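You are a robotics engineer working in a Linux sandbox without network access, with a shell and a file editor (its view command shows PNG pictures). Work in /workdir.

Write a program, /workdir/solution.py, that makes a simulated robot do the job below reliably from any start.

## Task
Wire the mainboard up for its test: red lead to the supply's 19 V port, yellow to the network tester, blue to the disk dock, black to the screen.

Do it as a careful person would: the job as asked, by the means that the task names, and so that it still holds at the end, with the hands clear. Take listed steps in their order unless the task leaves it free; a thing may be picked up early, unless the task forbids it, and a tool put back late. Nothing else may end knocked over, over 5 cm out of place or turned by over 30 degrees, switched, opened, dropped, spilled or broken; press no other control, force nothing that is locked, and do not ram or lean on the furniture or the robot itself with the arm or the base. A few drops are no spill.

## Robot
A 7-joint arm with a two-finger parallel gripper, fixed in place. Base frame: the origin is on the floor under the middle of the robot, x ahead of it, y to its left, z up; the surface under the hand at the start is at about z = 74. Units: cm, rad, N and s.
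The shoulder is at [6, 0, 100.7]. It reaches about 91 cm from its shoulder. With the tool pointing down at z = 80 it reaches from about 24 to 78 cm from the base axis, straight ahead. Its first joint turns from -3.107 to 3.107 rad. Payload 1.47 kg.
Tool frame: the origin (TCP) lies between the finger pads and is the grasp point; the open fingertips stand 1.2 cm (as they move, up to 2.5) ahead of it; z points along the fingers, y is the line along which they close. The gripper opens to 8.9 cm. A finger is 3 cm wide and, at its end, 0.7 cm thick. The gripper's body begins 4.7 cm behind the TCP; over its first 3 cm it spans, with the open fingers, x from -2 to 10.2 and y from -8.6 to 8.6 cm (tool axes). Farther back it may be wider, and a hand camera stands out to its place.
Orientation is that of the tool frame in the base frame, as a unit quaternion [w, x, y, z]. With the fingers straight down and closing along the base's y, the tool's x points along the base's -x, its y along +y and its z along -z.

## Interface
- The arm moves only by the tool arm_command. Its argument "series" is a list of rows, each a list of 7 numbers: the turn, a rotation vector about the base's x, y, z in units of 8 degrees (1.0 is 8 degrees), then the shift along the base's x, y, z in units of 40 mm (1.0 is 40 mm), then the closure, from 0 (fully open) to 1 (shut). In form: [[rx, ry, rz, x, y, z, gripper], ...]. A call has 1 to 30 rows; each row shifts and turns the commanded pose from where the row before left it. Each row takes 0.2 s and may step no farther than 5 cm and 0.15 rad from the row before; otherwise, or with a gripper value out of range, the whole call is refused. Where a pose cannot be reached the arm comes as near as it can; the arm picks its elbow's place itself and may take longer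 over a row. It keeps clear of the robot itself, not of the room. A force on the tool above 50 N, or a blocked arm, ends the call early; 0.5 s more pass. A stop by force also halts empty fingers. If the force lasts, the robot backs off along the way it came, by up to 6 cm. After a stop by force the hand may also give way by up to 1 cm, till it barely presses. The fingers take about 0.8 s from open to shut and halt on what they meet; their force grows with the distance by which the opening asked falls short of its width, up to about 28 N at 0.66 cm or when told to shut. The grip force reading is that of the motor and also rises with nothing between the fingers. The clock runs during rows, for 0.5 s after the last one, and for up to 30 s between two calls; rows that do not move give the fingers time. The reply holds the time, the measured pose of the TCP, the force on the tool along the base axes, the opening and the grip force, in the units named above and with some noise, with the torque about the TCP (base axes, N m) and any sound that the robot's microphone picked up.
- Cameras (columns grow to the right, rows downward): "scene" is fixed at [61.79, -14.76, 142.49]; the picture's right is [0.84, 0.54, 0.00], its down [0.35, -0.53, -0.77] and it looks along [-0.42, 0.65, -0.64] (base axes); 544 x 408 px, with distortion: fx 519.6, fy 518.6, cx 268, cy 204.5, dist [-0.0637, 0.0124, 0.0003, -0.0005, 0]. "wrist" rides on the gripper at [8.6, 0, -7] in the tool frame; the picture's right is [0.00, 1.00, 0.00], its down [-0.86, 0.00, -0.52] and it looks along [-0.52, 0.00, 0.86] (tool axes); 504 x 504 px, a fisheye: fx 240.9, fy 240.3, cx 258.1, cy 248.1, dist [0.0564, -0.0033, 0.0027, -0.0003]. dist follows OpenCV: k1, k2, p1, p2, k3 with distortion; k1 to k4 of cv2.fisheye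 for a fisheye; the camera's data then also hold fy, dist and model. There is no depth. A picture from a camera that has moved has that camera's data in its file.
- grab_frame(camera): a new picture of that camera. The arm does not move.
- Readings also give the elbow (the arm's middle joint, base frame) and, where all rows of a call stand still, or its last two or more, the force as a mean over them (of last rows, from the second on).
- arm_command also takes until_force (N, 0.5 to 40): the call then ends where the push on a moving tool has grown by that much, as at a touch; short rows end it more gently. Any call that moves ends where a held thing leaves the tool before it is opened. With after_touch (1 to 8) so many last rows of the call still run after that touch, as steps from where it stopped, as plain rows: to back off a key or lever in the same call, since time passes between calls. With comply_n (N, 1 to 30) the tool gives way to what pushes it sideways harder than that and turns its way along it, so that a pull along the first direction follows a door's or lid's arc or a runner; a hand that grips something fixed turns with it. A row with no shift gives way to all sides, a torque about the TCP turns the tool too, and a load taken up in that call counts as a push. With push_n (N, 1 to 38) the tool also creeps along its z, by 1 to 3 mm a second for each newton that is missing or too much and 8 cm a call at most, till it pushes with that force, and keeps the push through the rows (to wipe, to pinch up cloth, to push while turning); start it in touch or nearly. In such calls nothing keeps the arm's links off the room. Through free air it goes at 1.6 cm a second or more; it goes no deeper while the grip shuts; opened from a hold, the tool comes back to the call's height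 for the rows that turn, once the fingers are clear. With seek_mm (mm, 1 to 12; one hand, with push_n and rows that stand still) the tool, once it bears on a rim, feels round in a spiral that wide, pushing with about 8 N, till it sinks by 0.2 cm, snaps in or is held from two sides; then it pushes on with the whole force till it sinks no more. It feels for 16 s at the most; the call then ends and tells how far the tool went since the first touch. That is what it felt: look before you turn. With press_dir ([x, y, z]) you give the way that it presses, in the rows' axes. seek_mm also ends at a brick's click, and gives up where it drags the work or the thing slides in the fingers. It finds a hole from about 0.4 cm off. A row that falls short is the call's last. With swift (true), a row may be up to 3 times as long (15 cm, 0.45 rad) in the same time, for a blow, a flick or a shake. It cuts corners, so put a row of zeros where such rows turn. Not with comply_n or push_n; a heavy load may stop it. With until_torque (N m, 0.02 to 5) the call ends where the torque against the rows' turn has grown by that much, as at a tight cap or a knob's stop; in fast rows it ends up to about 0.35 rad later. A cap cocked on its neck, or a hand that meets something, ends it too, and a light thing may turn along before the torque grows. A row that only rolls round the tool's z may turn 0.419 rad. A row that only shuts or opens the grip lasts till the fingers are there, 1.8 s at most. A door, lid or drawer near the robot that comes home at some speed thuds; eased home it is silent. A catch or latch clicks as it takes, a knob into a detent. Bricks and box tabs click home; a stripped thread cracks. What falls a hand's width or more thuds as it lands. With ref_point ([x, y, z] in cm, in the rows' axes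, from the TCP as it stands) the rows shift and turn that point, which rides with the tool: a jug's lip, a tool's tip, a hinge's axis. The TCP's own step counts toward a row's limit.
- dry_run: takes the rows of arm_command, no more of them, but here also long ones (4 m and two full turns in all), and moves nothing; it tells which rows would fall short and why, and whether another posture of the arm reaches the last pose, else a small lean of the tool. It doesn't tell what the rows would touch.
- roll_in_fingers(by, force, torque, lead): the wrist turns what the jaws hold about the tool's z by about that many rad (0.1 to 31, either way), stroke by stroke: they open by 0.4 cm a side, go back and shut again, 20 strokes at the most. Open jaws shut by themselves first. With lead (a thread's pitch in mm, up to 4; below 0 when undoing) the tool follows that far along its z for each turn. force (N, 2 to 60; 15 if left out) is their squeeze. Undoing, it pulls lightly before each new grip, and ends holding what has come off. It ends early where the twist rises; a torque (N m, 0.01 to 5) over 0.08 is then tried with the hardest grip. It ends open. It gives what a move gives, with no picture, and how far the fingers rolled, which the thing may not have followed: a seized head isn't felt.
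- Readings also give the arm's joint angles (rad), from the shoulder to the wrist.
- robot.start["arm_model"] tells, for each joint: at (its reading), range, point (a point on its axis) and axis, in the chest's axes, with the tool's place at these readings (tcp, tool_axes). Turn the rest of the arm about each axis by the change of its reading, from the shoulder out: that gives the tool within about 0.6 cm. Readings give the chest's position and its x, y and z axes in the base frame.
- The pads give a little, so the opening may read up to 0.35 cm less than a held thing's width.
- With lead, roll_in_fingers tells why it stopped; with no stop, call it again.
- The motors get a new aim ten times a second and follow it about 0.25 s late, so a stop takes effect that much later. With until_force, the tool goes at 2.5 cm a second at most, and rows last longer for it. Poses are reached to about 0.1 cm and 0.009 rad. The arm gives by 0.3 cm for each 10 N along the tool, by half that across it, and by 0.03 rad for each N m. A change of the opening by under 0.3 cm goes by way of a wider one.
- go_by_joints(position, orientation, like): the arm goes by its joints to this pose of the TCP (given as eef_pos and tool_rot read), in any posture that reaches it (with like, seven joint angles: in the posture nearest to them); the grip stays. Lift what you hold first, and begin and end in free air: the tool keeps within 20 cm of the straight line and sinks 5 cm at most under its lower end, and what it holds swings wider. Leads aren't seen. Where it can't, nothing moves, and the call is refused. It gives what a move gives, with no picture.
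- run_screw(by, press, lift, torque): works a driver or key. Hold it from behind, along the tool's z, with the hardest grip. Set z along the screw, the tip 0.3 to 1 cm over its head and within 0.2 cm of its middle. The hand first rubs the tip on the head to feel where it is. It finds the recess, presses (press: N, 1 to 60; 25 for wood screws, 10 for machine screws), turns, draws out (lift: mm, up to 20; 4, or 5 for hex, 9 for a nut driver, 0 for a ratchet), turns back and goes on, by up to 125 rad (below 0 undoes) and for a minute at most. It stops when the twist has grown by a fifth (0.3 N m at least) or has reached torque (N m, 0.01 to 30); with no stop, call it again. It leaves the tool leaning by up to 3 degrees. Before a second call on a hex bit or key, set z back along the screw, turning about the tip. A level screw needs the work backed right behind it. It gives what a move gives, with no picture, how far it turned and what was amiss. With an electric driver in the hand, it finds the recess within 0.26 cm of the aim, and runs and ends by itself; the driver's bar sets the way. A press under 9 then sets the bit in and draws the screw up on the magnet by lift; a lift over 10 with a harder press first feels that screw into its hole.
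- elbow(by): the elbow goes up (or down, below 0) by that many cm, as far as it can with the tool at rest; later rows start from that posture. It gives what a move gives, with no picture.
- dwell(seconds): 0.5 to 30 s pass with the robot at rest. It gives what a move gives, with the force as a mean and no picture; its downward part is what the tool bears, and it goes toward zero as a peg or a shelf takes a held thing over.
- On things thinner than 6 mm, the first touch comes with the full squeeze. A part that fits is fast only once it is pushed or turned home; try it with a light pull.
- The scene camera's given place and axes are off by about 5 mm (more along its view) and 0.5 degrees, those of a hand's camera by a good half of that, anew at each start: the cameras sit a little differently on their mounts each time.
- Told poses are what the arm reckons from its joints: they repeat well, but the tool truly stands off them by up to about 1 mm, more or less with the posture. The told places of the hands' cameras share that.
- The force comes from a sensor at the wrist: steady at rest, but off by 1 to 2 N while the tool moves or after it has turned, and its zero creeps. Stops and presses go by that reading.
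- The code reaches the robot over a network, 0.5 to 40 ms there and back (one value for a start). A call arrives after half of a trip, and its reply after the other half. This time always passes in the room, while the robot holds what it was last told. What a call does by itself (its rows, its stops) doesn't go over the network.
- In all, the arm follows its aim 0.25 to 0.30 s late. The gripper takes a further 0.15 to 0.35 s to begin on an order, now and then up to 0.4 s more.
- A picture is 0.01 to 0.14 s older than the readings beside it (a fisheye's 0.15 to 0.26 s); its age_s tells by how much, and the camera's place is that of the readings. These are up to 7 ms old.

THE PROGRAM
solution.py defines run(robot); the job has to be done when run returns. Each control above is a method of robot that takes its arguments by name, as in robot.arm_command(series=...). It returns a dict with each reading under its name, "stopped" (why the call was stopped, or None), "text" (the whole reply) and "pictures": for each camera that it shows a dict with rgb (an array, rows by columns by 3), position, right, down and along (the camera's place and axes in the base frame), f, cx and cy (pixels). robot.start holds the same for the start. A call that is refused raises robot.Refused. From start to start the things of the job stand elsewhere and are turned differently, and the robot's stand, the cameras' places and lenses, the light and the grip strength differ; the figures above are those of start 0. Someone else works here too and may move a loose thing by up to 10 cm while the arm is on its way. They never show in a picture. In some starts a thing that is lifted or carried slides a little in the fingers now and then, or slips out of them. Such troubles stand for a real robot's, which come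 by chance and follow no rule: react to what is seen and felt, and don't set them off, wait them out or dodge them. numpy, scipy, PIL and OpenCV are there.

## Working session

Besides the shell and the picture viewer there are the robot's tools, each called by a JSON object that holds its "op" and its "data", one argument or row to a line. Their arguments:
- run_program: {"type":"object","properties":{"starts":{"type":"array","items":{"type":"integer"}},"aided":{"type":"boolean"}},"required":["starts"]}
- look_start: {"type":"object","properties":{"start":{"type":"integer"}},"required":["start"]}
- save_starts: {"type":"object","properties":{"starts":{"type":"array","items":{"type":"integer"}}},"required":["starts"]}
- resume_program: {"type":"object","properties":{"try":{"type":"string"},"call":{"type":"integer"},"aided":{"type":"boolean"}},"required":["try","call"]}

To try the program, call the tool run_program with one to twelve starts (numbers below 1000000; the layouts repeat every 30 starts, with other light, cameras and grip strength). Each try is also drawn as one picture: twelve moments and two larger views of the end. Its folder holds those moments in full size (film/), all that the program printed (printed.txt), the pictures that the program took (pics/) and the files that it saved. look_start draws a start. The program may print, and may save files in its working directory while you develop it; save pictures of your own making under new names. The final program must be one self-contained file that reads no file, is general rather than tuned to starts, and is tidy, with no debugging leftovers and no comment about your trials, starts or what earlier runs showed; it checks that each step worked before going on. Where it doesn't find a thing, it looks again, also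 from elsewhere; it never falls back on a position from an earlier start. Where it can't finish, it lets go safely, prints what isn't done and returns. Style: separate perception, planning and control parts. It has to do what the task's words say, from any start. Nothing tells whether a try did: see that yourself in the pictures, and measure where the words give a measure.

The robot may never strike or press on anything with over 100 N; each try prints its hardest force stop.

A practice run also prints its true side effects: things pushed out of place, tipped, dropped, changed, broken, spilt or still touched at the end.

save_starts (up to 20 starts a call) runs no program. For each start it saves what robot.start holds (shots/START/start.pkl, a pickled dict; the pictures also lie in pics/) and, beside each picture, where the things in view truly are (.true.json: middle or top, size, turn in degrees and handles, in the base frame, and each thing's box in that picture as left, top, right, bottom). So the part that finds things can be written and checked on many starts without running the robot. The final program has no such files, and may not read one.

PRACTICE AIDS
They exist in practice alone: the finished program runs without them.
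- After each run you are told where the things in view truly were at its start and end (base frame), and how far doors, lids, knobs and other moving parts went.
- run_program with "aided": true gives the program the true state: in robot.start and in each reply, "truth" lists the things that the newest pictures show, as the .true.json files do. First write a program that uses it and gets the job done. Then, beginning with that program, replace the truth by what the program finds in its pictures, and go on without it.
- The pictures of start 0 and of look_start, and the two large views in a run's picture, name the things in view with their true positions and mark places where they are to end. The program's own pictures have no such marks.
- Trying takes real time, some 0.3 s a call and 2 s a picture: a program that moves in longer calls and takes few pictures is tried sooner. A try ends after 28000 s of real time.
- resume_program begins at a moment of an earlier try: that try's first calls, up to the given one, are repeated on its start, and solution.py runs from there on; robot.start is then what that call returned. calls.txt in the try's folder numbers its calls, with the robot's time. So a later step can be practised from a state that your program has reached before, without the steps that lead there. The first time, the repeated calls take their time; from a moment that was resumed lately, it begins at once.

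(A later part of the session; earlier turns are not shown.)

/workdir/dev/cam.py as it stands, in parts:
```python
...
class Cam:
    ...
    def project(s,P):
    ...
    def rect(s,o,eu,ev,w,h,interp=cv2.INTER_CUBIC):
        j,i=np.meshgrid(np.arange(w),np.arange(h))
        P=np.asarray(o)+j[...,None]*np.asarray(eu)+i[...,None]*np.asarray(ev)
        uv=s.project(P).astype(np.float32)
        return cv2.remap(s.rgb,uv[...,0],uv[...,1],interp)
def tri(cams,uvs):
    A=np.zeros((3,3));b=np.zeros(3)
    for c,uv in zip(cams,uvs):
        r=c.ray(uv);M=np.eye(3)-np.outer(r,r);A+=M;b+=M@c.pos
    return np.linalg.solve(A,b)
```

View /workdir/v/a.png

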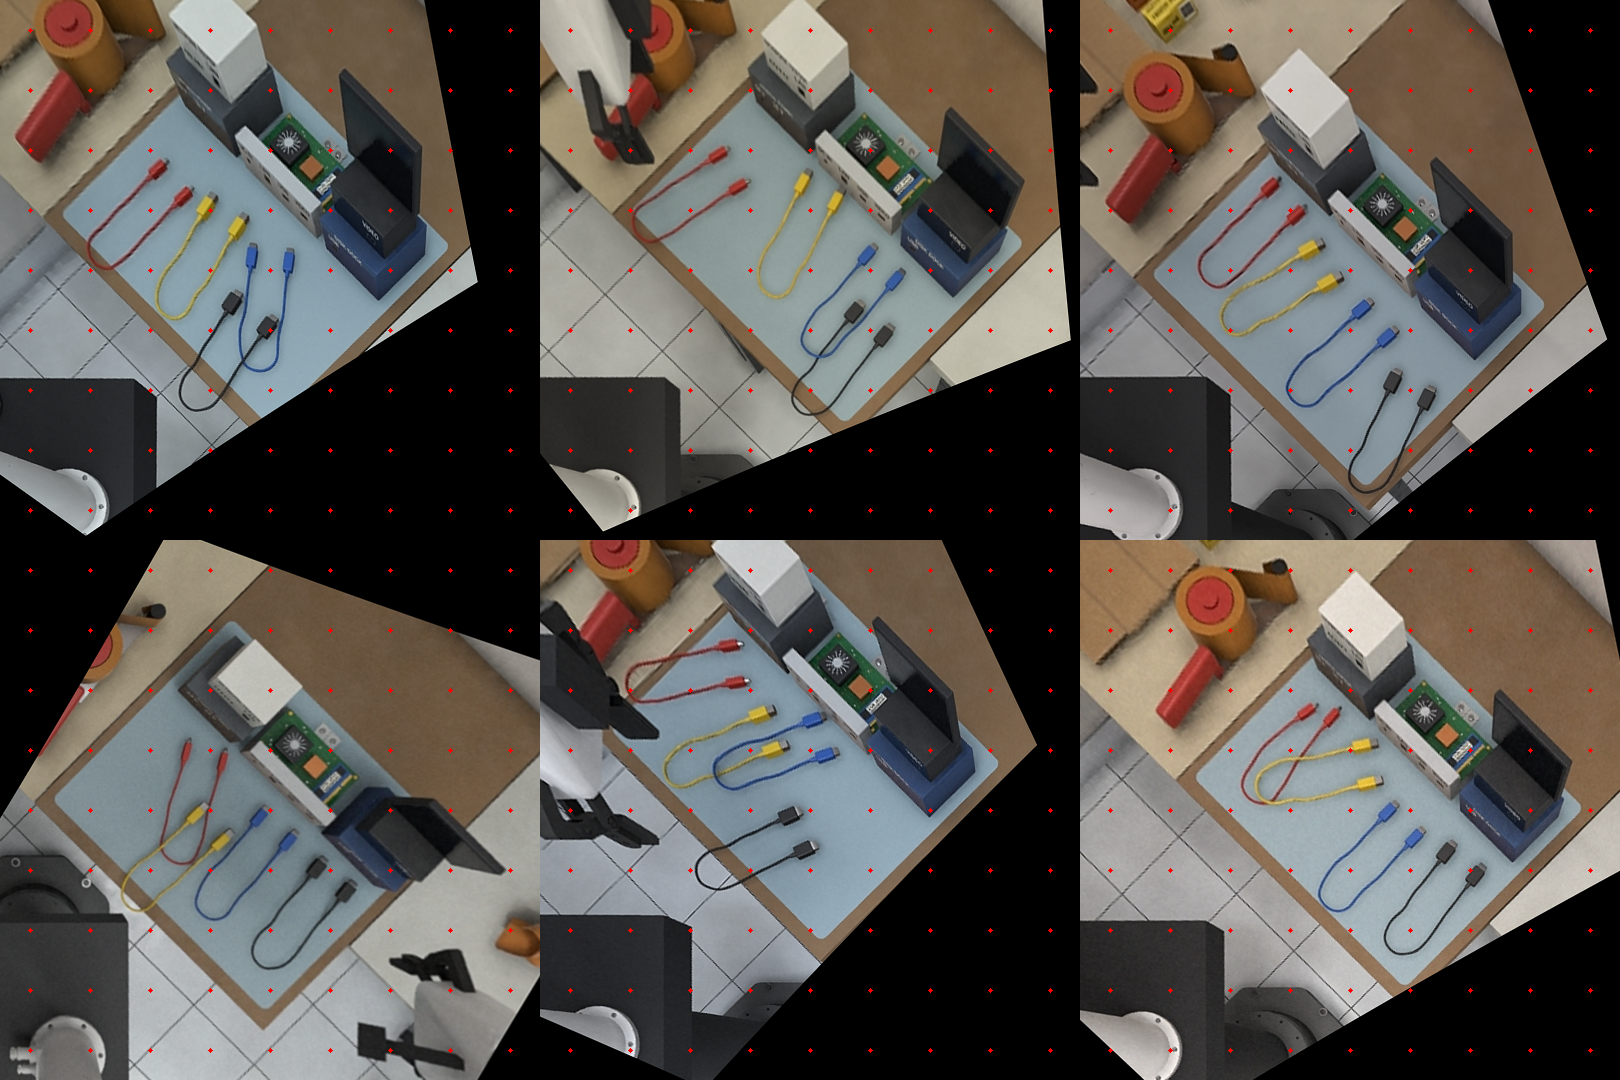

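```bash
cd /workdir; cat > dev/mot.py <<'E'
import numpy as np, cv2, pickle
from scipy.spatial.transform import Rotation as Rot
UP=np.array([0,0,1.])
def toolR(yaw,tilt):
    f=np.array([np.cos(yaw),np.sin(yaw),0]); z=np.sin(tilt)*f-np.cos(tilt)*UP; x=-np.cos(tilt)*f-np.sin(tilt)*UP
    return np.array([x,np.cross(z,x),z]).T
def qR(q): return Rot.from_quat([q[1],q[2],q[3],q[0]]).as_matrix()
class Arm:
    def __init__(s,robot):
        s.r=robot; s.last=robot.start; s.p=np.array(s.last['eef_pos']); s.R=qR(s.last['tool_rot']); s.g=0
    def go(s,p,R=None,g=None,step=4.,hold=0,**kw):
        p=np.array(p,float); R=s.R if R is None else R
        if g is not None: s.g=g
        rv=Rot.from_matrix(R@s.R.T).as_rotvec(); d=p-s.p
        n=max(1,int(np.ceil(max(np.linalg.norm(d)/step,np.linalg.norm(rv)/.14))))
        rows=[[*(rv/n/np.radians(8)),*(d/n/4),s.g]]*n+[[0]*6+[s.g]]*hold
        for i in range(0,len(rows),30):
            s.last=s.r.arm_command(series=[list(map(float,r)) for r in rows[i:i+30]],**kw)
        s.p=p; s.R=R
        e=np.array(s.last['eef_pos'])-p
        print('go',p.round(2),'err',e.round(2),np.round(Rot.from_matrix(qR(s.last['tool_rot'])@R.T).as_rotvec(),3),s.last['ft_force'],s.last['width'],s.last['stopped'],list(s.last.get('pictures',{})))
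        return s.last
E
cat dev/mot.py > solution.py; cat >> solution.py <<'E'
def run(robot):
    a=Arm(robot)
    yaw=np.radians(45); f=np.array([.7071,.7071,0]); l=np.array([-.7071,.7071,0]); c=np.array([42,49.5,74.])
    out=[]
    def shot():
        r=robot.grab_frame(camera='wrist'); out.append(r)
    a.go(c-12*f+24*UP,toolR(yaw,-.3),hold=2); print(a.last['text']); print(a.last.keys()); shot(); print(out[-1]['text'],out[-1].keys())
    for s in (18,14,4,0,-4,-14,-18):
        a.go(c-7*f+s*l+12*UP,toolR(yaw,.2),hold=2); shot()
    for s in (-18,-14,-4,0,4,14,18):
        a.go(c-5*f+s*l+6*UP,toolR(yaw,.3),hold=2); shot()
        if s in(-14,0): out.append(robot.grab_frame(camera='scene'))
    a.go(c-10*f+18*l+8*UP)
    for p,y in (([24.6,51.5],44),([33.7,46.3],57),([36,41.5],82),([32.7,33.8],57)):
        a.go([*p,80],toolR(np.radians(y),0),hold=2); shot()
        a.go([*p,77.5],toolR(np.radians(y),0),hold=2); shot()
        a.go([*p,80])
    for g in (.2,.4,.6,.7,.8,.9,1):
        a.go(a.p,g=g,hold=4); shot()
    pickle.dump(out,open('out.pkl','wb'))
E
```

```text
(no output)
```

{"op": "run_program", "data": {
  "starts": [0],
  "aided": true
}}

```text
start 0: the program ran to its end; ended at 51 s after 67 calls; force stops 0; side effects: none; picture: runs/003_start0/film.png
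truly, at the start (base frame, cm): red lead middle [14.6, 46.2, 74.3]; red plug middle [20.3, 56.0, 74.5], turned -46.0 degrees; red plug middle [24.6, 51.5, 74.5], turned -46.0 degrees; yellow lead middle [25.1, 38.6, 74.3]; yellow plug middle [28.5, 49.6, 74.6], turned -33.0 degrees; yellow plug middle [33.7, 46.3, 74.6], turned -33.0 degrees; blue lead middle [37.6, 30.3, 74.2]; blue plug middle [36.0, 41.5, 74.4], turned -8.0 degrees; blue plug middle [42.1, 40.7, 74.4], turned -8.0 degrees; black lead middle [29.5, 22.9, 74.3]; black plug middle [32.7, 33.8, 74.5], turned -33.0 degrees; black plug middle [38.6, 29.8, 74.6], turned -35.0 degrees; red tape gun middle [8.0, 70.1, 76.9], turned 55.0 degrees
truly, at the end (base frame, cm): red lead middle [14.6, 46.2, 74.3]; red plug middle [20.3, 56.0, 74.5], turned -46.0 degrees; red plug middle [24.6, 51.5, 74.5], turned -46.0 degrees; yellow lead middle [25.1, 38.6, 74.3]; yellow plug middle [28.5, 49.6, 74.6], turned -33.0 degrees; yellow plug middle [33.7, 46.3, 74.6], turned -33.0 degrees; blue lead middle [37.6, 30.3, 74.2]; blue plug middle [36.0, 41.5, 74.4], turned -8.0 degrees; blue plug middle [42.1, 40.7, 74.4], turned -8.0 degrees; black lead middle [29.5, 22.9, 74.3]; black plug middle [32.7, 33.8, 74.5], turned -33.0 degrees; black plug middle [38.6, 29.8, 74.6], turned -35.0 degrees
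truly, parts that move: brown carton right wall turns from 90 (shut) to 0 (open) degrees: 2 at the start, 2 to 2 on the way, 2 at the end; brown carton right bottom flap turns from 90 (shut) to 0 (open) degrees: -0 at the start, -0 to -0 on the way, -0 at the end; brown carton back top flap turns from 90 (shut) to 0 (open) degrees: 0 at the start, 0 to 0 on the way, 0 at the end
0.04] [ 0.004 -0.     0.   ] [0.6, -0.3, 0.3] 8.88 None []
go [41.29 43.14 80.  ] err [-0.   -0.12  0.02] [ 0.004 -0.     0.   ] [0.2, -0.3, 0.5] 8.88 None []
go [38.46 45.96 80.  ] err [-0.05 -0.09 -0.04] [ 0.004 -0.     0.   ] [0.4, -0.4, 0.4] 8.88 None []
go [35.64 48.79 80.  ] err [ 0.02 -0.   -0.04] [ 0.004 -0.     0.   ] [0.3, -0.3, 0.4] 8.88 None []
go [28.57 55.86 80.  ] err [-0.01 -0.04 -0.02] [ 0.004 -0.     0.   ] [0.4, -0.5, 0.1] 8.88 None []
go [25.74 58.69 80.  ] err [ 0.02 -0.07 -0.04] [ 0.004 -0.     0.   ] [0.3, -0.2, 0.5] 8.88 None []
go [22.2  55.16 82.  ] err [ 0.04 -0.09 -0.04] [ 0.004 -0.     0.   ] [0.3, -0.2, 0.5] 8.88 None []
go [24.6 51.5 80. ] err [ 0.    0.   -0.03] [-0.002 -0.001  0.001] [0.5, -0.1, 0.4] 8.88 None []
go [24.6 51.5 77.5] err [-0.02 -0.04  0.  ] [-0.002 -0.001  0.001] [0.6, -0.2, 0.3] 8.88 None []
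go [24.6 51.5 80. ] err [-0.03 -0.12 -0.07] [-0.002 -0.001  0.001] [1.0, -0.3, 0.4] 8.88 None []
go [33.7 46.3 80. ] err [-0.07 -0.12  0.01] [ 0.    -0.004 -0.   ] [0.8, -0.3, 0.4] 8.88 None []
go [33.7 46.3 77.5] err [-0.02 -0.02  0.  ] [ 0.    -0.004 -0.   ] [0.7, -0.1, 0.4] 8.88 None []
go [33.7 46.3 80. ] err [-0.08 -0.06 -0.03] [ 0.001 -0.002  0.002] [0.7, 0.1, 0.6] 8.88 None []
go [36.  41.5 80. ] err [-0.05 -0.04 -0.02] [-0.003  0.    -0.   ] [1.1, -0.4, 0.5] 8.88 None []
go [36.  41.5 77.5] err [-0.02 -0.05 -0.02] [-0.003  0.    -0.   ] [1.0, -0.3, 0.6] 8.88 None []
go [36.  41.5 80. ] err [ 0.   -0.07 -0.02] [-0.003  0.    -0.   ] [1.1, -0.5, 0.5] 8.88 None []
go [32.7 33.8 80. ] err [-0.03 -0.05 -0.05] [-0.001 -0.003  0.004] [0.8, -0.2, 0.3] 8.88 None []
go [32.7 33.8 77.5] err [-0.03 -0.08 -0.08] [ 0.    -0.004 -0.002] [0.7, -0.2, 0.4] 8.88 None []
go [32.7 33.8 80. ] err [ 0.05 -0.11  0.  ] [ 0.    -0.004 -0.002] [0.8, -0.1, 0.4] 8.88 None []
go [32.7 33.8 80. ] err [ 0.   -0.09 -0.02] [ 0.    -0.004 -0.002] [0.7, -0.1, 0.3] 7.08 None []
go [32.7 33.8 80. ] err [-0.03 -0.1  -0.01] [ 0.    -0.004 -0.002] [0.7, -0.1, 0.4] 5.29 None []
go [32.7 33.8 80. ] err [-0.03 -0.1  -0.01] [ 0.    -0.004 -0.002] [0.6, -0.2, 0.5] 3.61 None []
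go [32.7 33.8 80. ] err [-0.03 -0.1  -0.01] [ 0.    -0.004 -0.002] [0.8, -0.2, 0.3] 2.69 None []
go [32.7 33.8 80. ] err [-0.03 -0.1  -0.01] [ 0.    -0.004 -0.002] [0.8, -0.5, 0.4] 1.79 None []
go [32.7 33.8 80. ] err [-0.03 -0.1  -0.01] [ 0.    -0.004 -0.002] [0.7, -0.5, 0.2] 0.81 None []
go [32.7 33.8 80. ] err [-0.03 -0.1  -0.01] [ 0.    -0.004 -0.002] [0.6, -0.5, 0.3] 0.0 None []
```

```bash
cd /workdir; ls runs/003_start0 runs/003_start0/pics | head -40; head -60 runs/003_start0/printed.txt; head runs/003_start0/calls.txt; cat > dev/mm.py <<'E'
import sys,glob,cv2,numpy as np
def mont(ims,cols,out):
    h=max(i.shape[0] for i in ims); w=max(i.shape[1] for i in ims)
    rows=(len(ims)+cols-1)//cols
    M=np.zeros((rows*h,cols*w,3),np.uint8)
    for k,i in enumerate(ims):
        if i.ndim==2: i=np.dstack([i]*3)
        M[k//cols*h:k//cols*h+i.shape[0],k%cols*w:k%cols*w+i.shape[1]]=i
    cv2.imwrite(out,M)
if __name__=='__main__':
    fs=sorted(glob.glob(sys.argv[1]+'/pics/*.png')); idx=eval(sys.argv[2]); cols=int(sys.argv[3]); sc=float(sys.argv[4]) if len(sys.argv)>4 else 1
    ims=[]
    for i in idx:
        im=cv2.imread(fs[i]); im=cv2.resize(im,None,fx=sc,fy=sc,interpolation=cv2.INTER_CUBIC); cv2.putText(im,str(i),(5,20),0,.7,(0,0,255),2); ims.append(im)
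    mont(ims,cols,'v/a.png')
E
python3 dev/mm.py runs/003_start0 "[0,2,4,6,9,12,15,13,10]" 3
```

```text
runs/003_start0:
calls.txt
film
film.png
out.pkl
pics
printed.txt
solution.py

runs/003_start0/pics:
000_scene.json
000_scene.png
000_wrist.json
000_wrist.png
002_wrist.json
002_wrist.png
004_wrist.json
004_wrist.png
007_wrist.json
007_wrist.png
009_wrist.json
009_wrist.png
011_wrist.json
011_wrist.png
013_wrist.json
013_wrist.png
016_wrist.json
016_wrist.png
018_wrist.json
018_wrist.png
020_wrist.json
020_wrist.png
022_wrist.json
022_wrist.png
023_scene.json
023_scene.png
025_wrist.json
025_wrist.png
027_wrist.json
027_wrist.png
go [33.51 41.01 98.  ] err [ 0.02 -0.07 -0.03] [0.001 0.    0.001] [0.9, 0.1, 0.0] 8.88 None []
clock: 2.4
eef_pos: [33.53, 40.94, 97.97]
tool_rot: [-0.138, -0.379, 0.913, -0.057]
ft_force: [0.9, 0.1, 0.0]
mean force: [1.35, -0.16, 0.02]
moment: [0.02, 0.14, -0.03]
width: 8.88
grasp_force: 0.1
joint angles: [1.206, 0.337, -0.304, 1.555, 0.134, 1.566, -3.047]
elbow: [12.6, 12.91, 126.71]
joints allow a turn about the tool's z of: [6.283, 0.0]
chest position: [0.01, -0.02, 100.71]
chest axes: [[1.0, 0.0, 0.0], [0.0, 1.0, 0.0], [0.0, 0.0, 1.0]]
dict_keys(['stopped', 'text', 'clock', 'eef_pos', 'tool_rot', 'ft_force', 'mean force', 'moment', 'width', 'grasp_force', 'joint angles', 'elbow', "joints allow a turn about the tool's z of", 'chest position', 'chest axes', 'truth', 'pictures'])
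taken dict_keys(['stopped', 'text', 'taken', 'truth', 'pictures'])
go [24.32 57.28 86.  ] err [-0.01 -0.07  0.  ] [-0.003 -0.001  0.002] [0.3, -0.2, 0.3] 8.88 None []
go [27.15 54.45 86.  ] err [-0.08 -0.04  0.  ] [ 0.    -0.002  0.002] [0.4, 0.0, 0.3] 8.88 None []
go [34.22 47.38 86.  ] err [-0.07 -0.09 -0.01] [ 0.    -0.002  0.001] [0.3, -0.1, 0.3] 8.88 None []
go [37.05 44.55 86.  ] err [ 0.01 -0.07  0.02] [ 0.    -0.002  0.001] [0.4, -0.4, 0.4] 8.88 None []
go [39.88 41.72 86.  ] err [-0.01 -0.08  0.05] [-0.003 -0.001  0.002] [0.2, -0.4, 0.5] 8.88 None []
go [46.95 34.65 86.  ] err [ 0.01 -0.06 -0.04] [-0.002 -0.001  0.   ] [0.3, -0.4, 0.3] 8.88 None []
go [49.78 31.82 86.  ] err [ 0.   -0.04  0.03] [-0.002 -0.001  0.   ] [0.3, -0.2, 0.3] 8.88 None []
go [51.19 33.24 80.  ] err [ 0.02 -0.07 -0.05] [ 0.004 -0.     0.   ] [0.2, -0.2, 0.2] 8.88 None []
go [48.36 36.07 80.  ] err [-0.   -0.07  0.04] [ 0.004 -0.     0.   ] [0.6, -0.3, 0.3] 8.88 None []
go [41.29 43.14 80.  ] err [-0.   -0.12  0.02] [ 0.004 -0.     0.   ] [0.2, -0.3, 0.5] 8.88 None []
go [38.46 45.96 80.  ] err [-0.05 -0.09 -0.04] [ 0.004 -0.     0.   ] [0.4, -0.4, 0.4] 8.88 None []
go [35.64 48.79 80.  ] err [ 0.02 -0.   -0.04] [ 0.004 -0.     0.   ] [0.3, -0.3, 0.4] 8.88 None []
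go [28.57 55.86 80.  ] err [-0.01 -0.04 -0.02] [ 0.004 -0.     0.   ] [0.4, -0.5, 0.1] 8.88 None []
go [25.74 58.69 80.  ] err [ 0.02 -0.07 -0.04] [ 0.004 -0.     0.   ] [0.3, -0.2, 0.5] 8.88 None []
go [22.2  55.16 82.  ] err [ 0.04 -0.09 -0.04] [ 0.004 -0.     0.   ] [0.3, -0.2, 0.5] 8.88 None []
go [24.6 51.5 80. ] err [ 0.    0.   -0.03] [-0.002 -0.001  0.001] [0.5, -0.1, 0.4] 8.88 None []
go [24.6 51.5 77.5] err [-0.02 -0.04  0.  ] [-0.002 -0.001  0.001] [0.6, -0.2, 0.3] 8.88 None []
go [24.6 51.5 80. ] err [-0.03 -0.12 -0.07] [-0.002 -0.001  0.001] [1.0, -0.3, 0.4] 8.88 None []
go [33.7 46.3 80. ] err [-0.07 -0.12  0.01] [ 0.    -0.004 -0.   ] [0.8, -0.3, 0.4] 8.88 None []
go [33.7 46.3 77.5] err [-0.02 -0.02  0.  ] [ 0.    -0.004 -0.   ] [0.7, -0.1, 0.4] 8.88 None []
go [33.7 46.3 80. ] err [-0.08 -0.06 -0.03] [ 0.001 -0.002  0.002] [0.7, 0.1, 0.6] 8.88 None []
go [36.  41.5 80. ] err [-0.05 -0.04 -0.02] [-0.003  0.    -0.   ] [1.1, -0.4, 0.5] 8.88 None []
go [36.  41.5 77.5] err [-0.02 -0.05 -0.02] [-0.003  0.    -0.   ] [1.0, -0.3, 0.6] 8.88 None []
go [36.  41.5 80. ] err [ 0.   -0.07 -0.02] [-0.003  0.    -0.   ] [1.1, -0.5, 0.5] 8.88 None []
go [32.7 33.8 80. ] err [-0.03 -0.05 -0.05] [-0.001 -0.003  0.004] [0.8, -0.2, 0.3] 8.88 None []
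go [32.7 33.8 77.5] err [-0.03 -0.08 -0.08] [ 0.    -0.004 -0.002] [0.7, -0.2, 0.4] 8.88 None []
go [32.7 33.8 80. ] err [ 0.05 -0.11  0.  ] [ 0.    -0.004 -0.002] [0.8, -0.1, 0.4] 8.88 None []
go [32.7 33.8 80. ] err [ 0.   -0.09 -0.02] [ 0.    -0.004 -0.002] [0.7, -0.1, 0.3] 7.08 None []
go [32.7 33.8 80. ] err [-0.03 -0.1  -0.01] [ 0.    -0.004 -0.002] [0.7, -0.1, 0.4] 5.29 None []
go [32.7 33.8 80. ] err [-0.03 -0.1  -0.01] [ 0.    -0.004 -0.002] [0.6, -0.2, 0.5] 3.61 None []
go [32.7 33.8 80. ] err [-0.03 -0.1  -0.01] [ 0.    -0.004 -0.002] [0.8, -0.2, 0.3] 2.69 None []
go [32.7 33.8 80. ] err [-0.03 -0.1  -0.01] [ 0.    -0.004 -0.002] [0.8, -0.5, 0.4] 1.79 None []
go [32.7 33.8 80. ] err [-0.03 -0.1  -0.01] [ 0.    -0.004 -0.002] [0.7, -0.5, 0.2] 0.81 None []
go [32.7 33.8 80. ] err [-0.03 -0.1  -0.01] [ 0.    -0.004 -0.002] [0.6, -0.5, 0.3] 0.0 None []
1 2.4 s arm_command
2 2.4 s grab_frame
3 4.5 s arm_command
4 4.5 s grab_frame
5 5.7 s arm_command
6 5.7 s grab_frame
7 7.2 s arm_command
8 7.2 s grab_frame
9 8.4 s arm_command
10 8.4 s grab_frame
```

View /workdir/v/a.png

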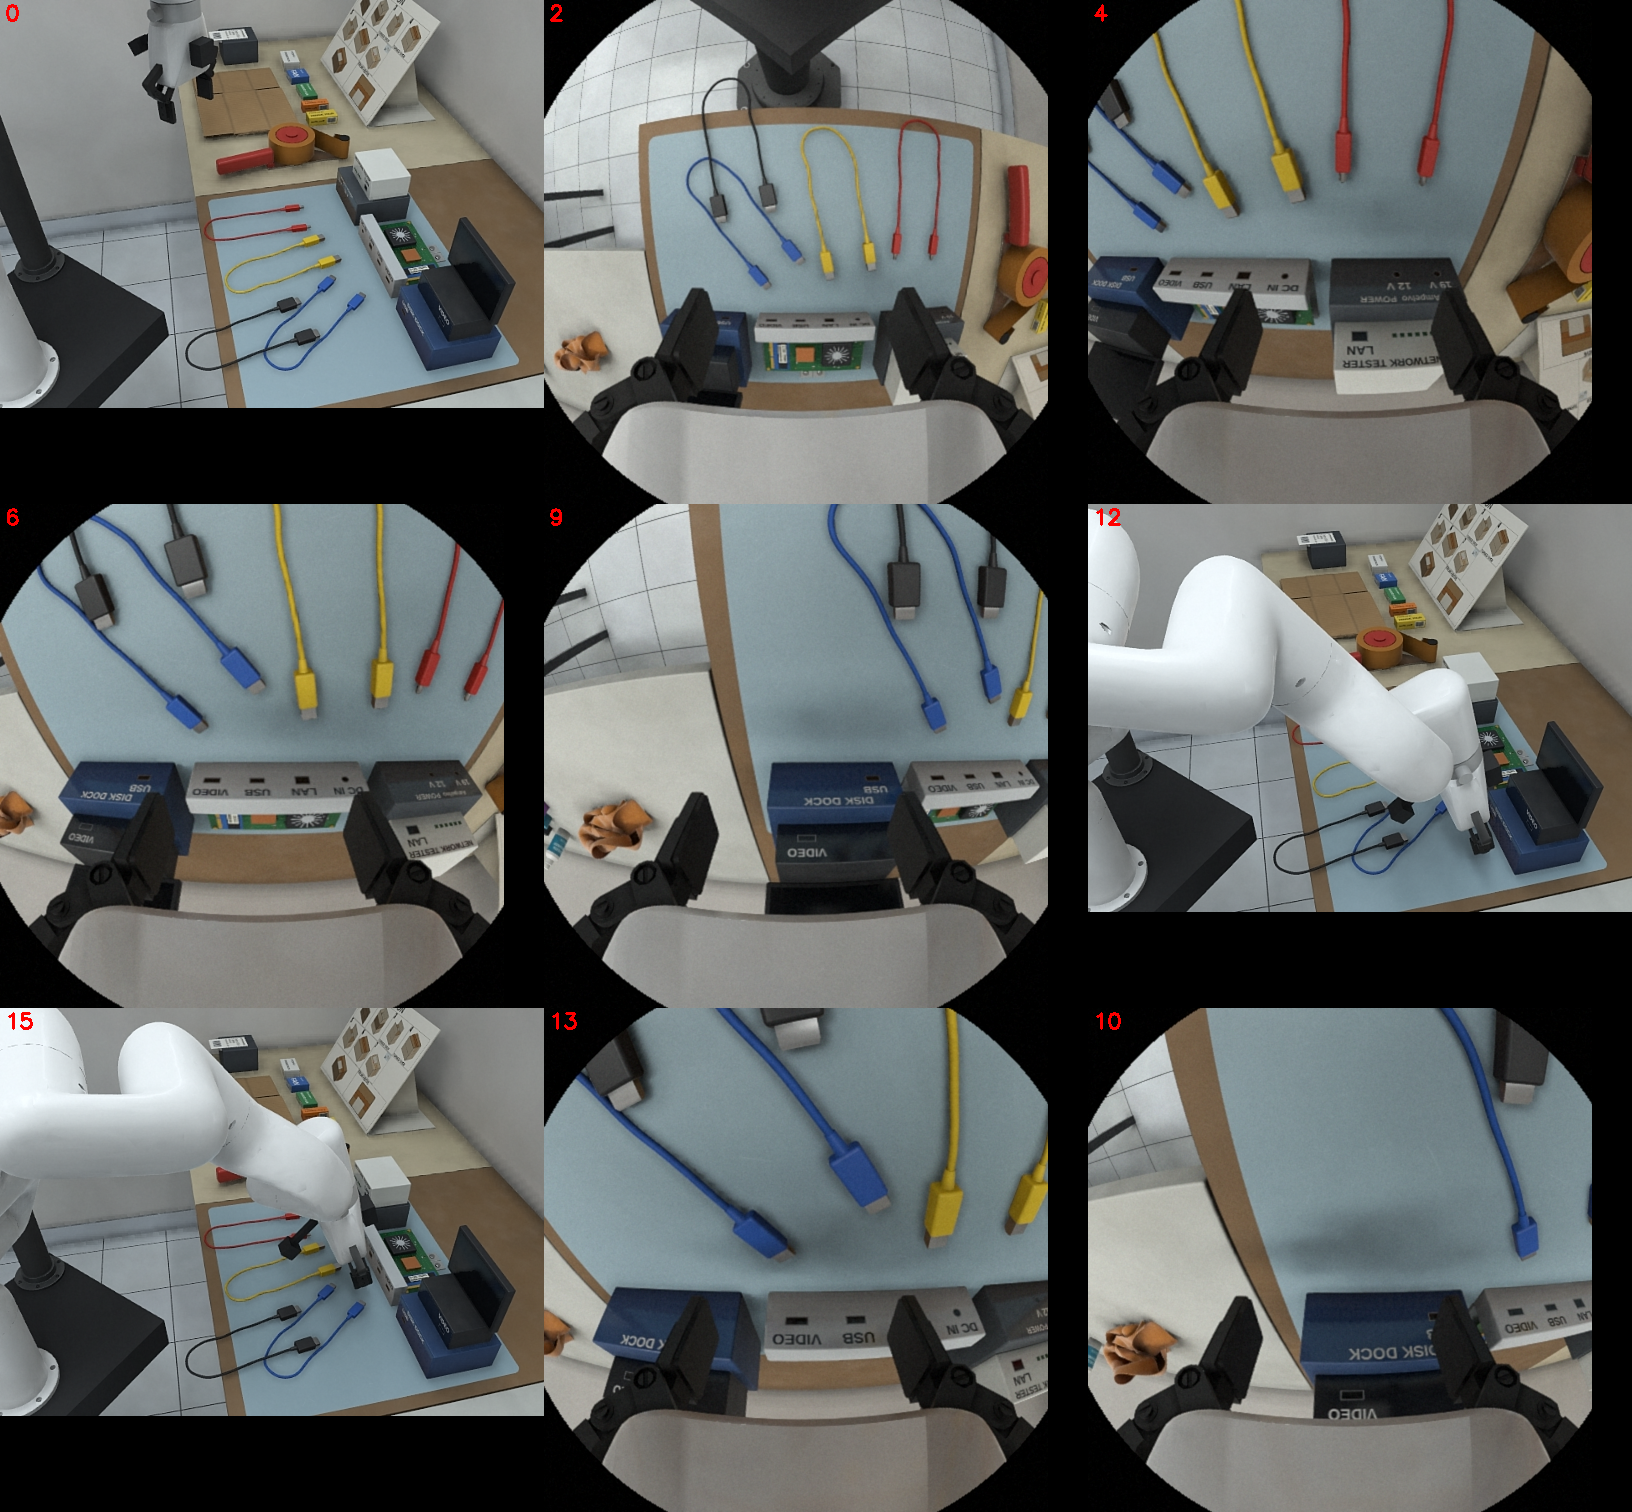

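```bash
cd /workdir; python3 dev/mm.py runs/003_start0 "[20,22,24,26,30,31,33,17,18]" 3
```

```text
(no output)
```

View /workdir/v/a.png

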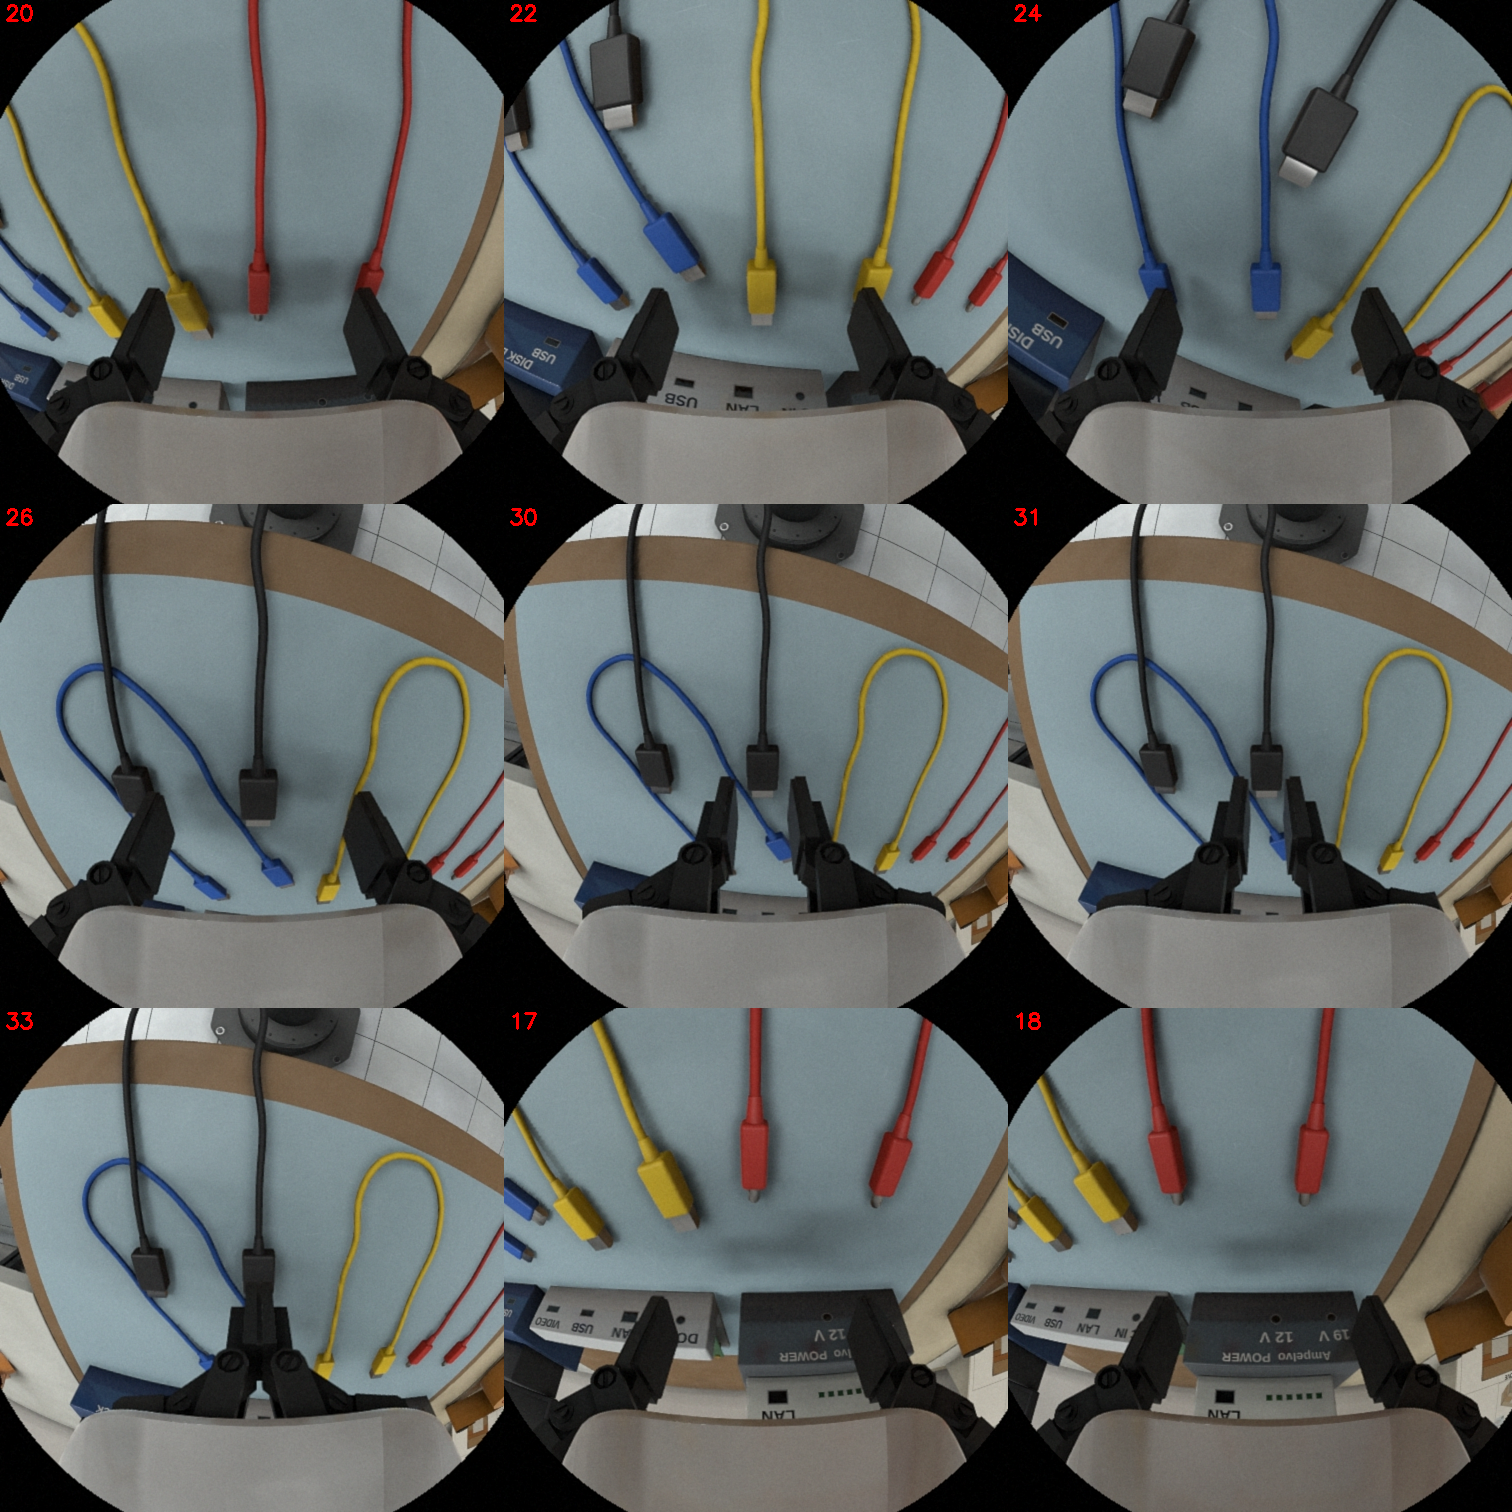

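```bash
cd /workdir; cat > dev/r1.py <<'E'
import sys; sys.path.insert(0,'dev')
from cam import *
from mm import mont
out=pickle.load(open('runs/003_start0/out.pkl','rb'))
C={i+2:Cam(o['pictures']['wrist']) for i,o in enumerate(out) if 'wrist' in o['pictures']}
print(out[5]['truth'][:2])
f=np.array([.70711,.70711,0]); l=np.array([-.70711,.70711,0]); c=np.array([42,49.5,74.]);UP=np.array([0,0,1.])
B=np.array([f,l,UP])
def t(name,*a):
    P=tri([C[i] for i,_ in a],[u for _,u in a]); print(name,(B@(P-c)).round(2),[(C[i].project(P)-u).round(1) for i,u in a])
t('dcin',(4,(202,275)),(6,(345,275)),(13,(413,305)),(17,(177,311)))
t('video',(4,(88,273)),(6,(212,276)),(13,(253,312)))
t('12V',(4,(308,274)),(17,(323,309)),(18,(268,311)))
t('19V',(4,(349,273)),(18,(323,308)))
t('lan',(4,(271,336)),(17,(273,388)),(18,(217,388)))
t('usb',(6,(143,273)),(9,(329,274)))
t('scr',(6,(86,323)),(9,(262,334)),(10,(264,387)))
ims=[]
for i in (3,4,6,8,9,13,18):
    ims.append(C[i].rect(c+0.7*f+24*l+12*UP,-l/34,-UP/34,48*34,13*34)[:,:,::-1])
mont([ims[0],ims[2],ims[4]],1,'v/a.png')
E
python3 dev/r1.py
```

```text
[{'name': 'red lead', 'centre': [14.6, 46.2, 74.3], 'corners': [[8.5, 43.4, 74.2], [11.8, 39.9, 74.2], [22.9, 49.9, 74.5], [18.6, 54.4, 74.5]], 'top_z': 74.6}, {'name': 'red plug', 'centre': [20.3, 56.0, 74.5], 'size': [1.1, 1.1, 5.0], 'yaw': -46.0, 'tilt': 90, 'foot_top_z': [74.0, 75.1]}]
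dcin [0.21 8.31 2.53] [array([-3.8,  0.6]), array([ 0.2, -0.1]), array([ 0.5, -0.8]), array([ 4.2, -0. ])]
video [ 0.32 -4.48  2.49] [array([ 0.2, -0.5]), array([-0.3,  0.1]), array([0.1, 0.6])]
12V [ 0.02 18.59  2.49] [array([-0.8,  0.1]), array([0.9, 0. ]), array([ 0.1, -0.2])]
19V [-0.13 22.59  2.51] [array([-1.1, -0.4]), array([1.5, 0.7])]
lan [ 2.65 15.    7.44] [array([-1.4, -0.2]), array([1.3, 0.3]), array([ 0.4, -0. ])]
usb [ -0.07 -11.4    2.65] [array([-0. ,  0.1]), array([-0. , -0.1])]
scr [  2.67 -17.74   7.33] [array([ 0.1, -0.4]), array([0. , 0.3]), array([-0.2,  0.3])]
```

View /workdir/v/a.png

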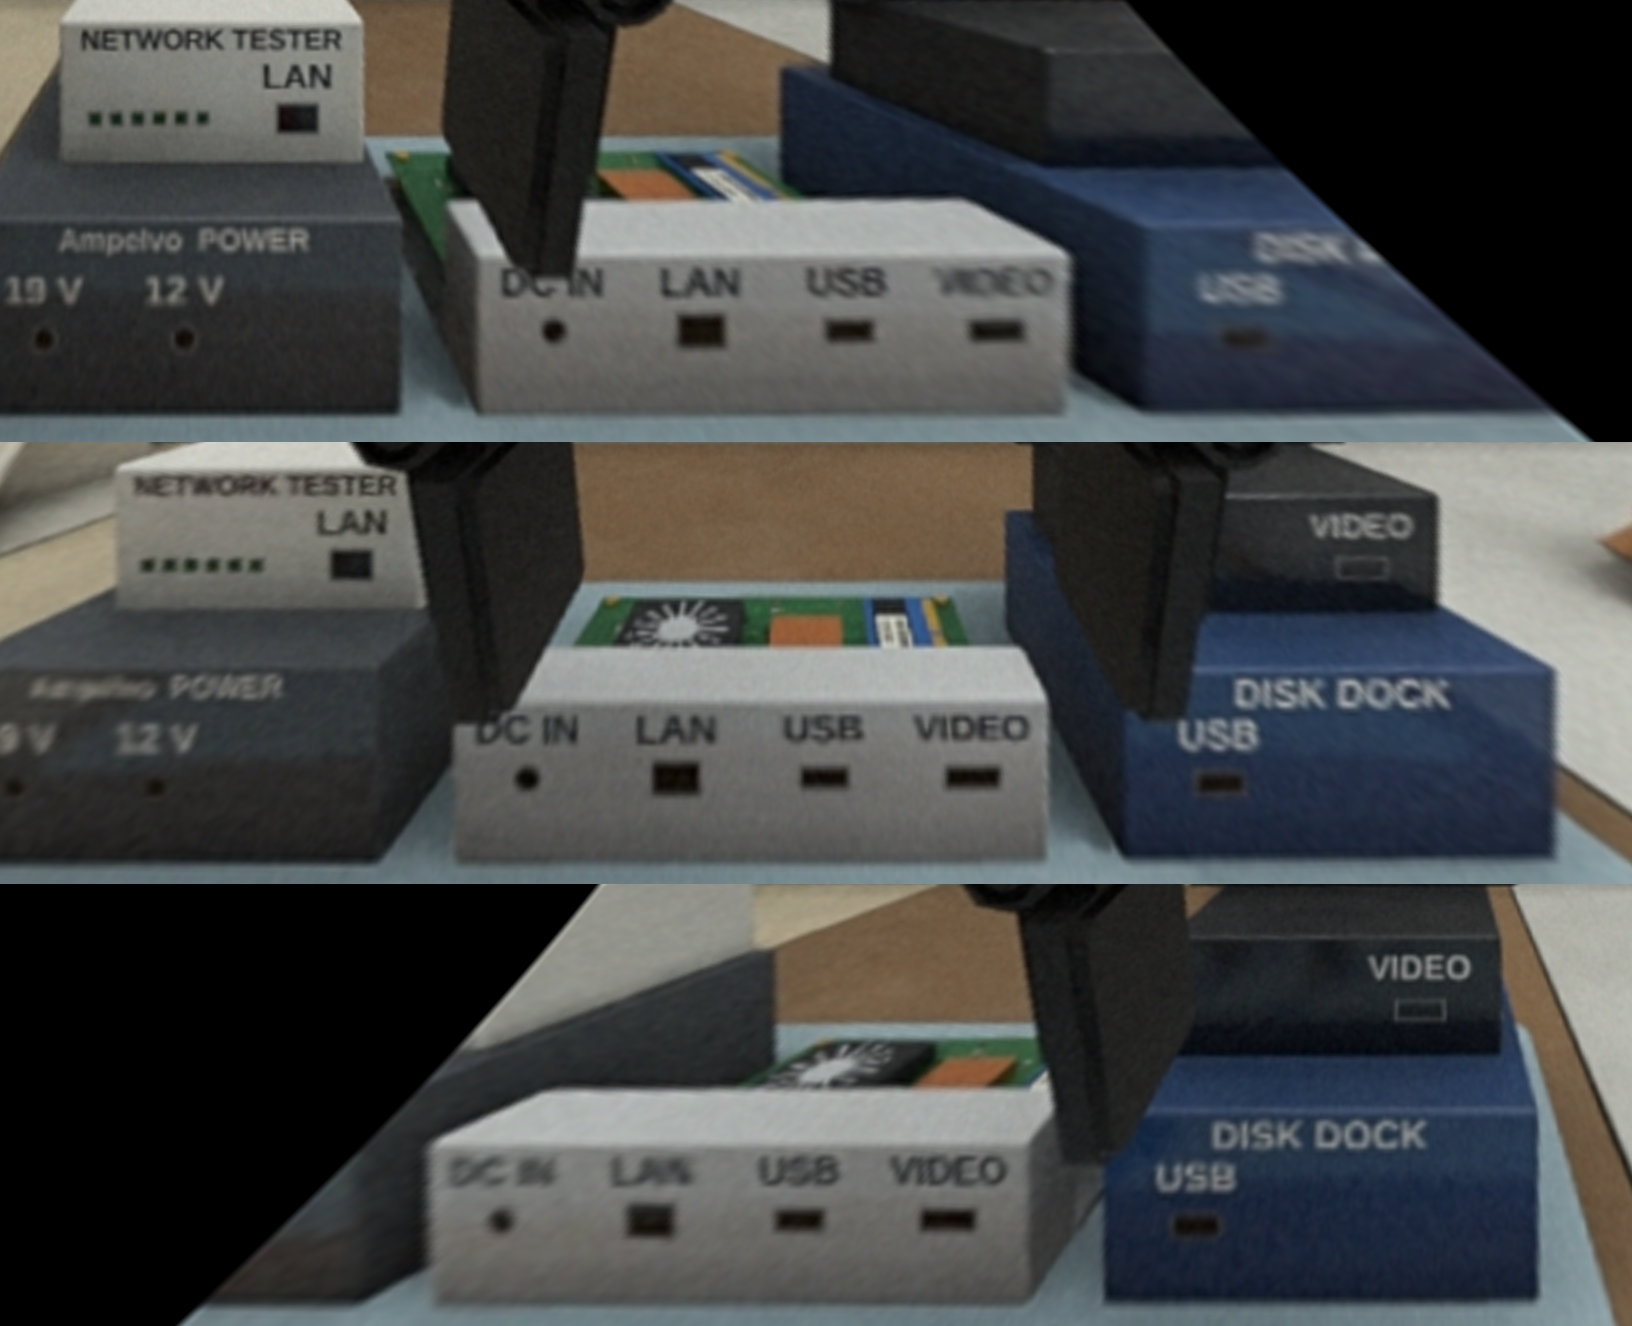

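```bash
cd /workdir; cat > dev/r2.py <<'E'
import sys; sys.path.insert(0,'dev')
from cam import *
from mm import mont
out=pickle.load(open('runs/003_start0/out.pkl','rb'))
C={i+2:Cam(o['pictures']['wrist']) for i,o in enumerate(out) if 'wrist' in o['pictures']}
f=np.array([.70711,.70711,0]); l=np.array([-.70711,.70711,0]); c=np.array([42,49.5,74.]);UP=np.array([0,0,1.])
d=pickle.load(open(f'shots/0/start.pkl','rb'))
ims=[]
for cam in (C[2],Cam(d['pictures']['scene'])):
    im=cam.rect(c+20*f+34*l,-l/12,-f/12,68*12,64*12)[:,:,::-1].copy()
    for a in range(-40,20,5):
        for b in range(-30,35,5): cv2.circle(im,((34-b)*12,(20-a)*12),3 if a==0 or b==0 else 1,(0,0,255),-1)
    ims.append(im)
mont(ims,2,'v/a.png')
E
python3 dev/r2.py
```

```text
(no output)
```

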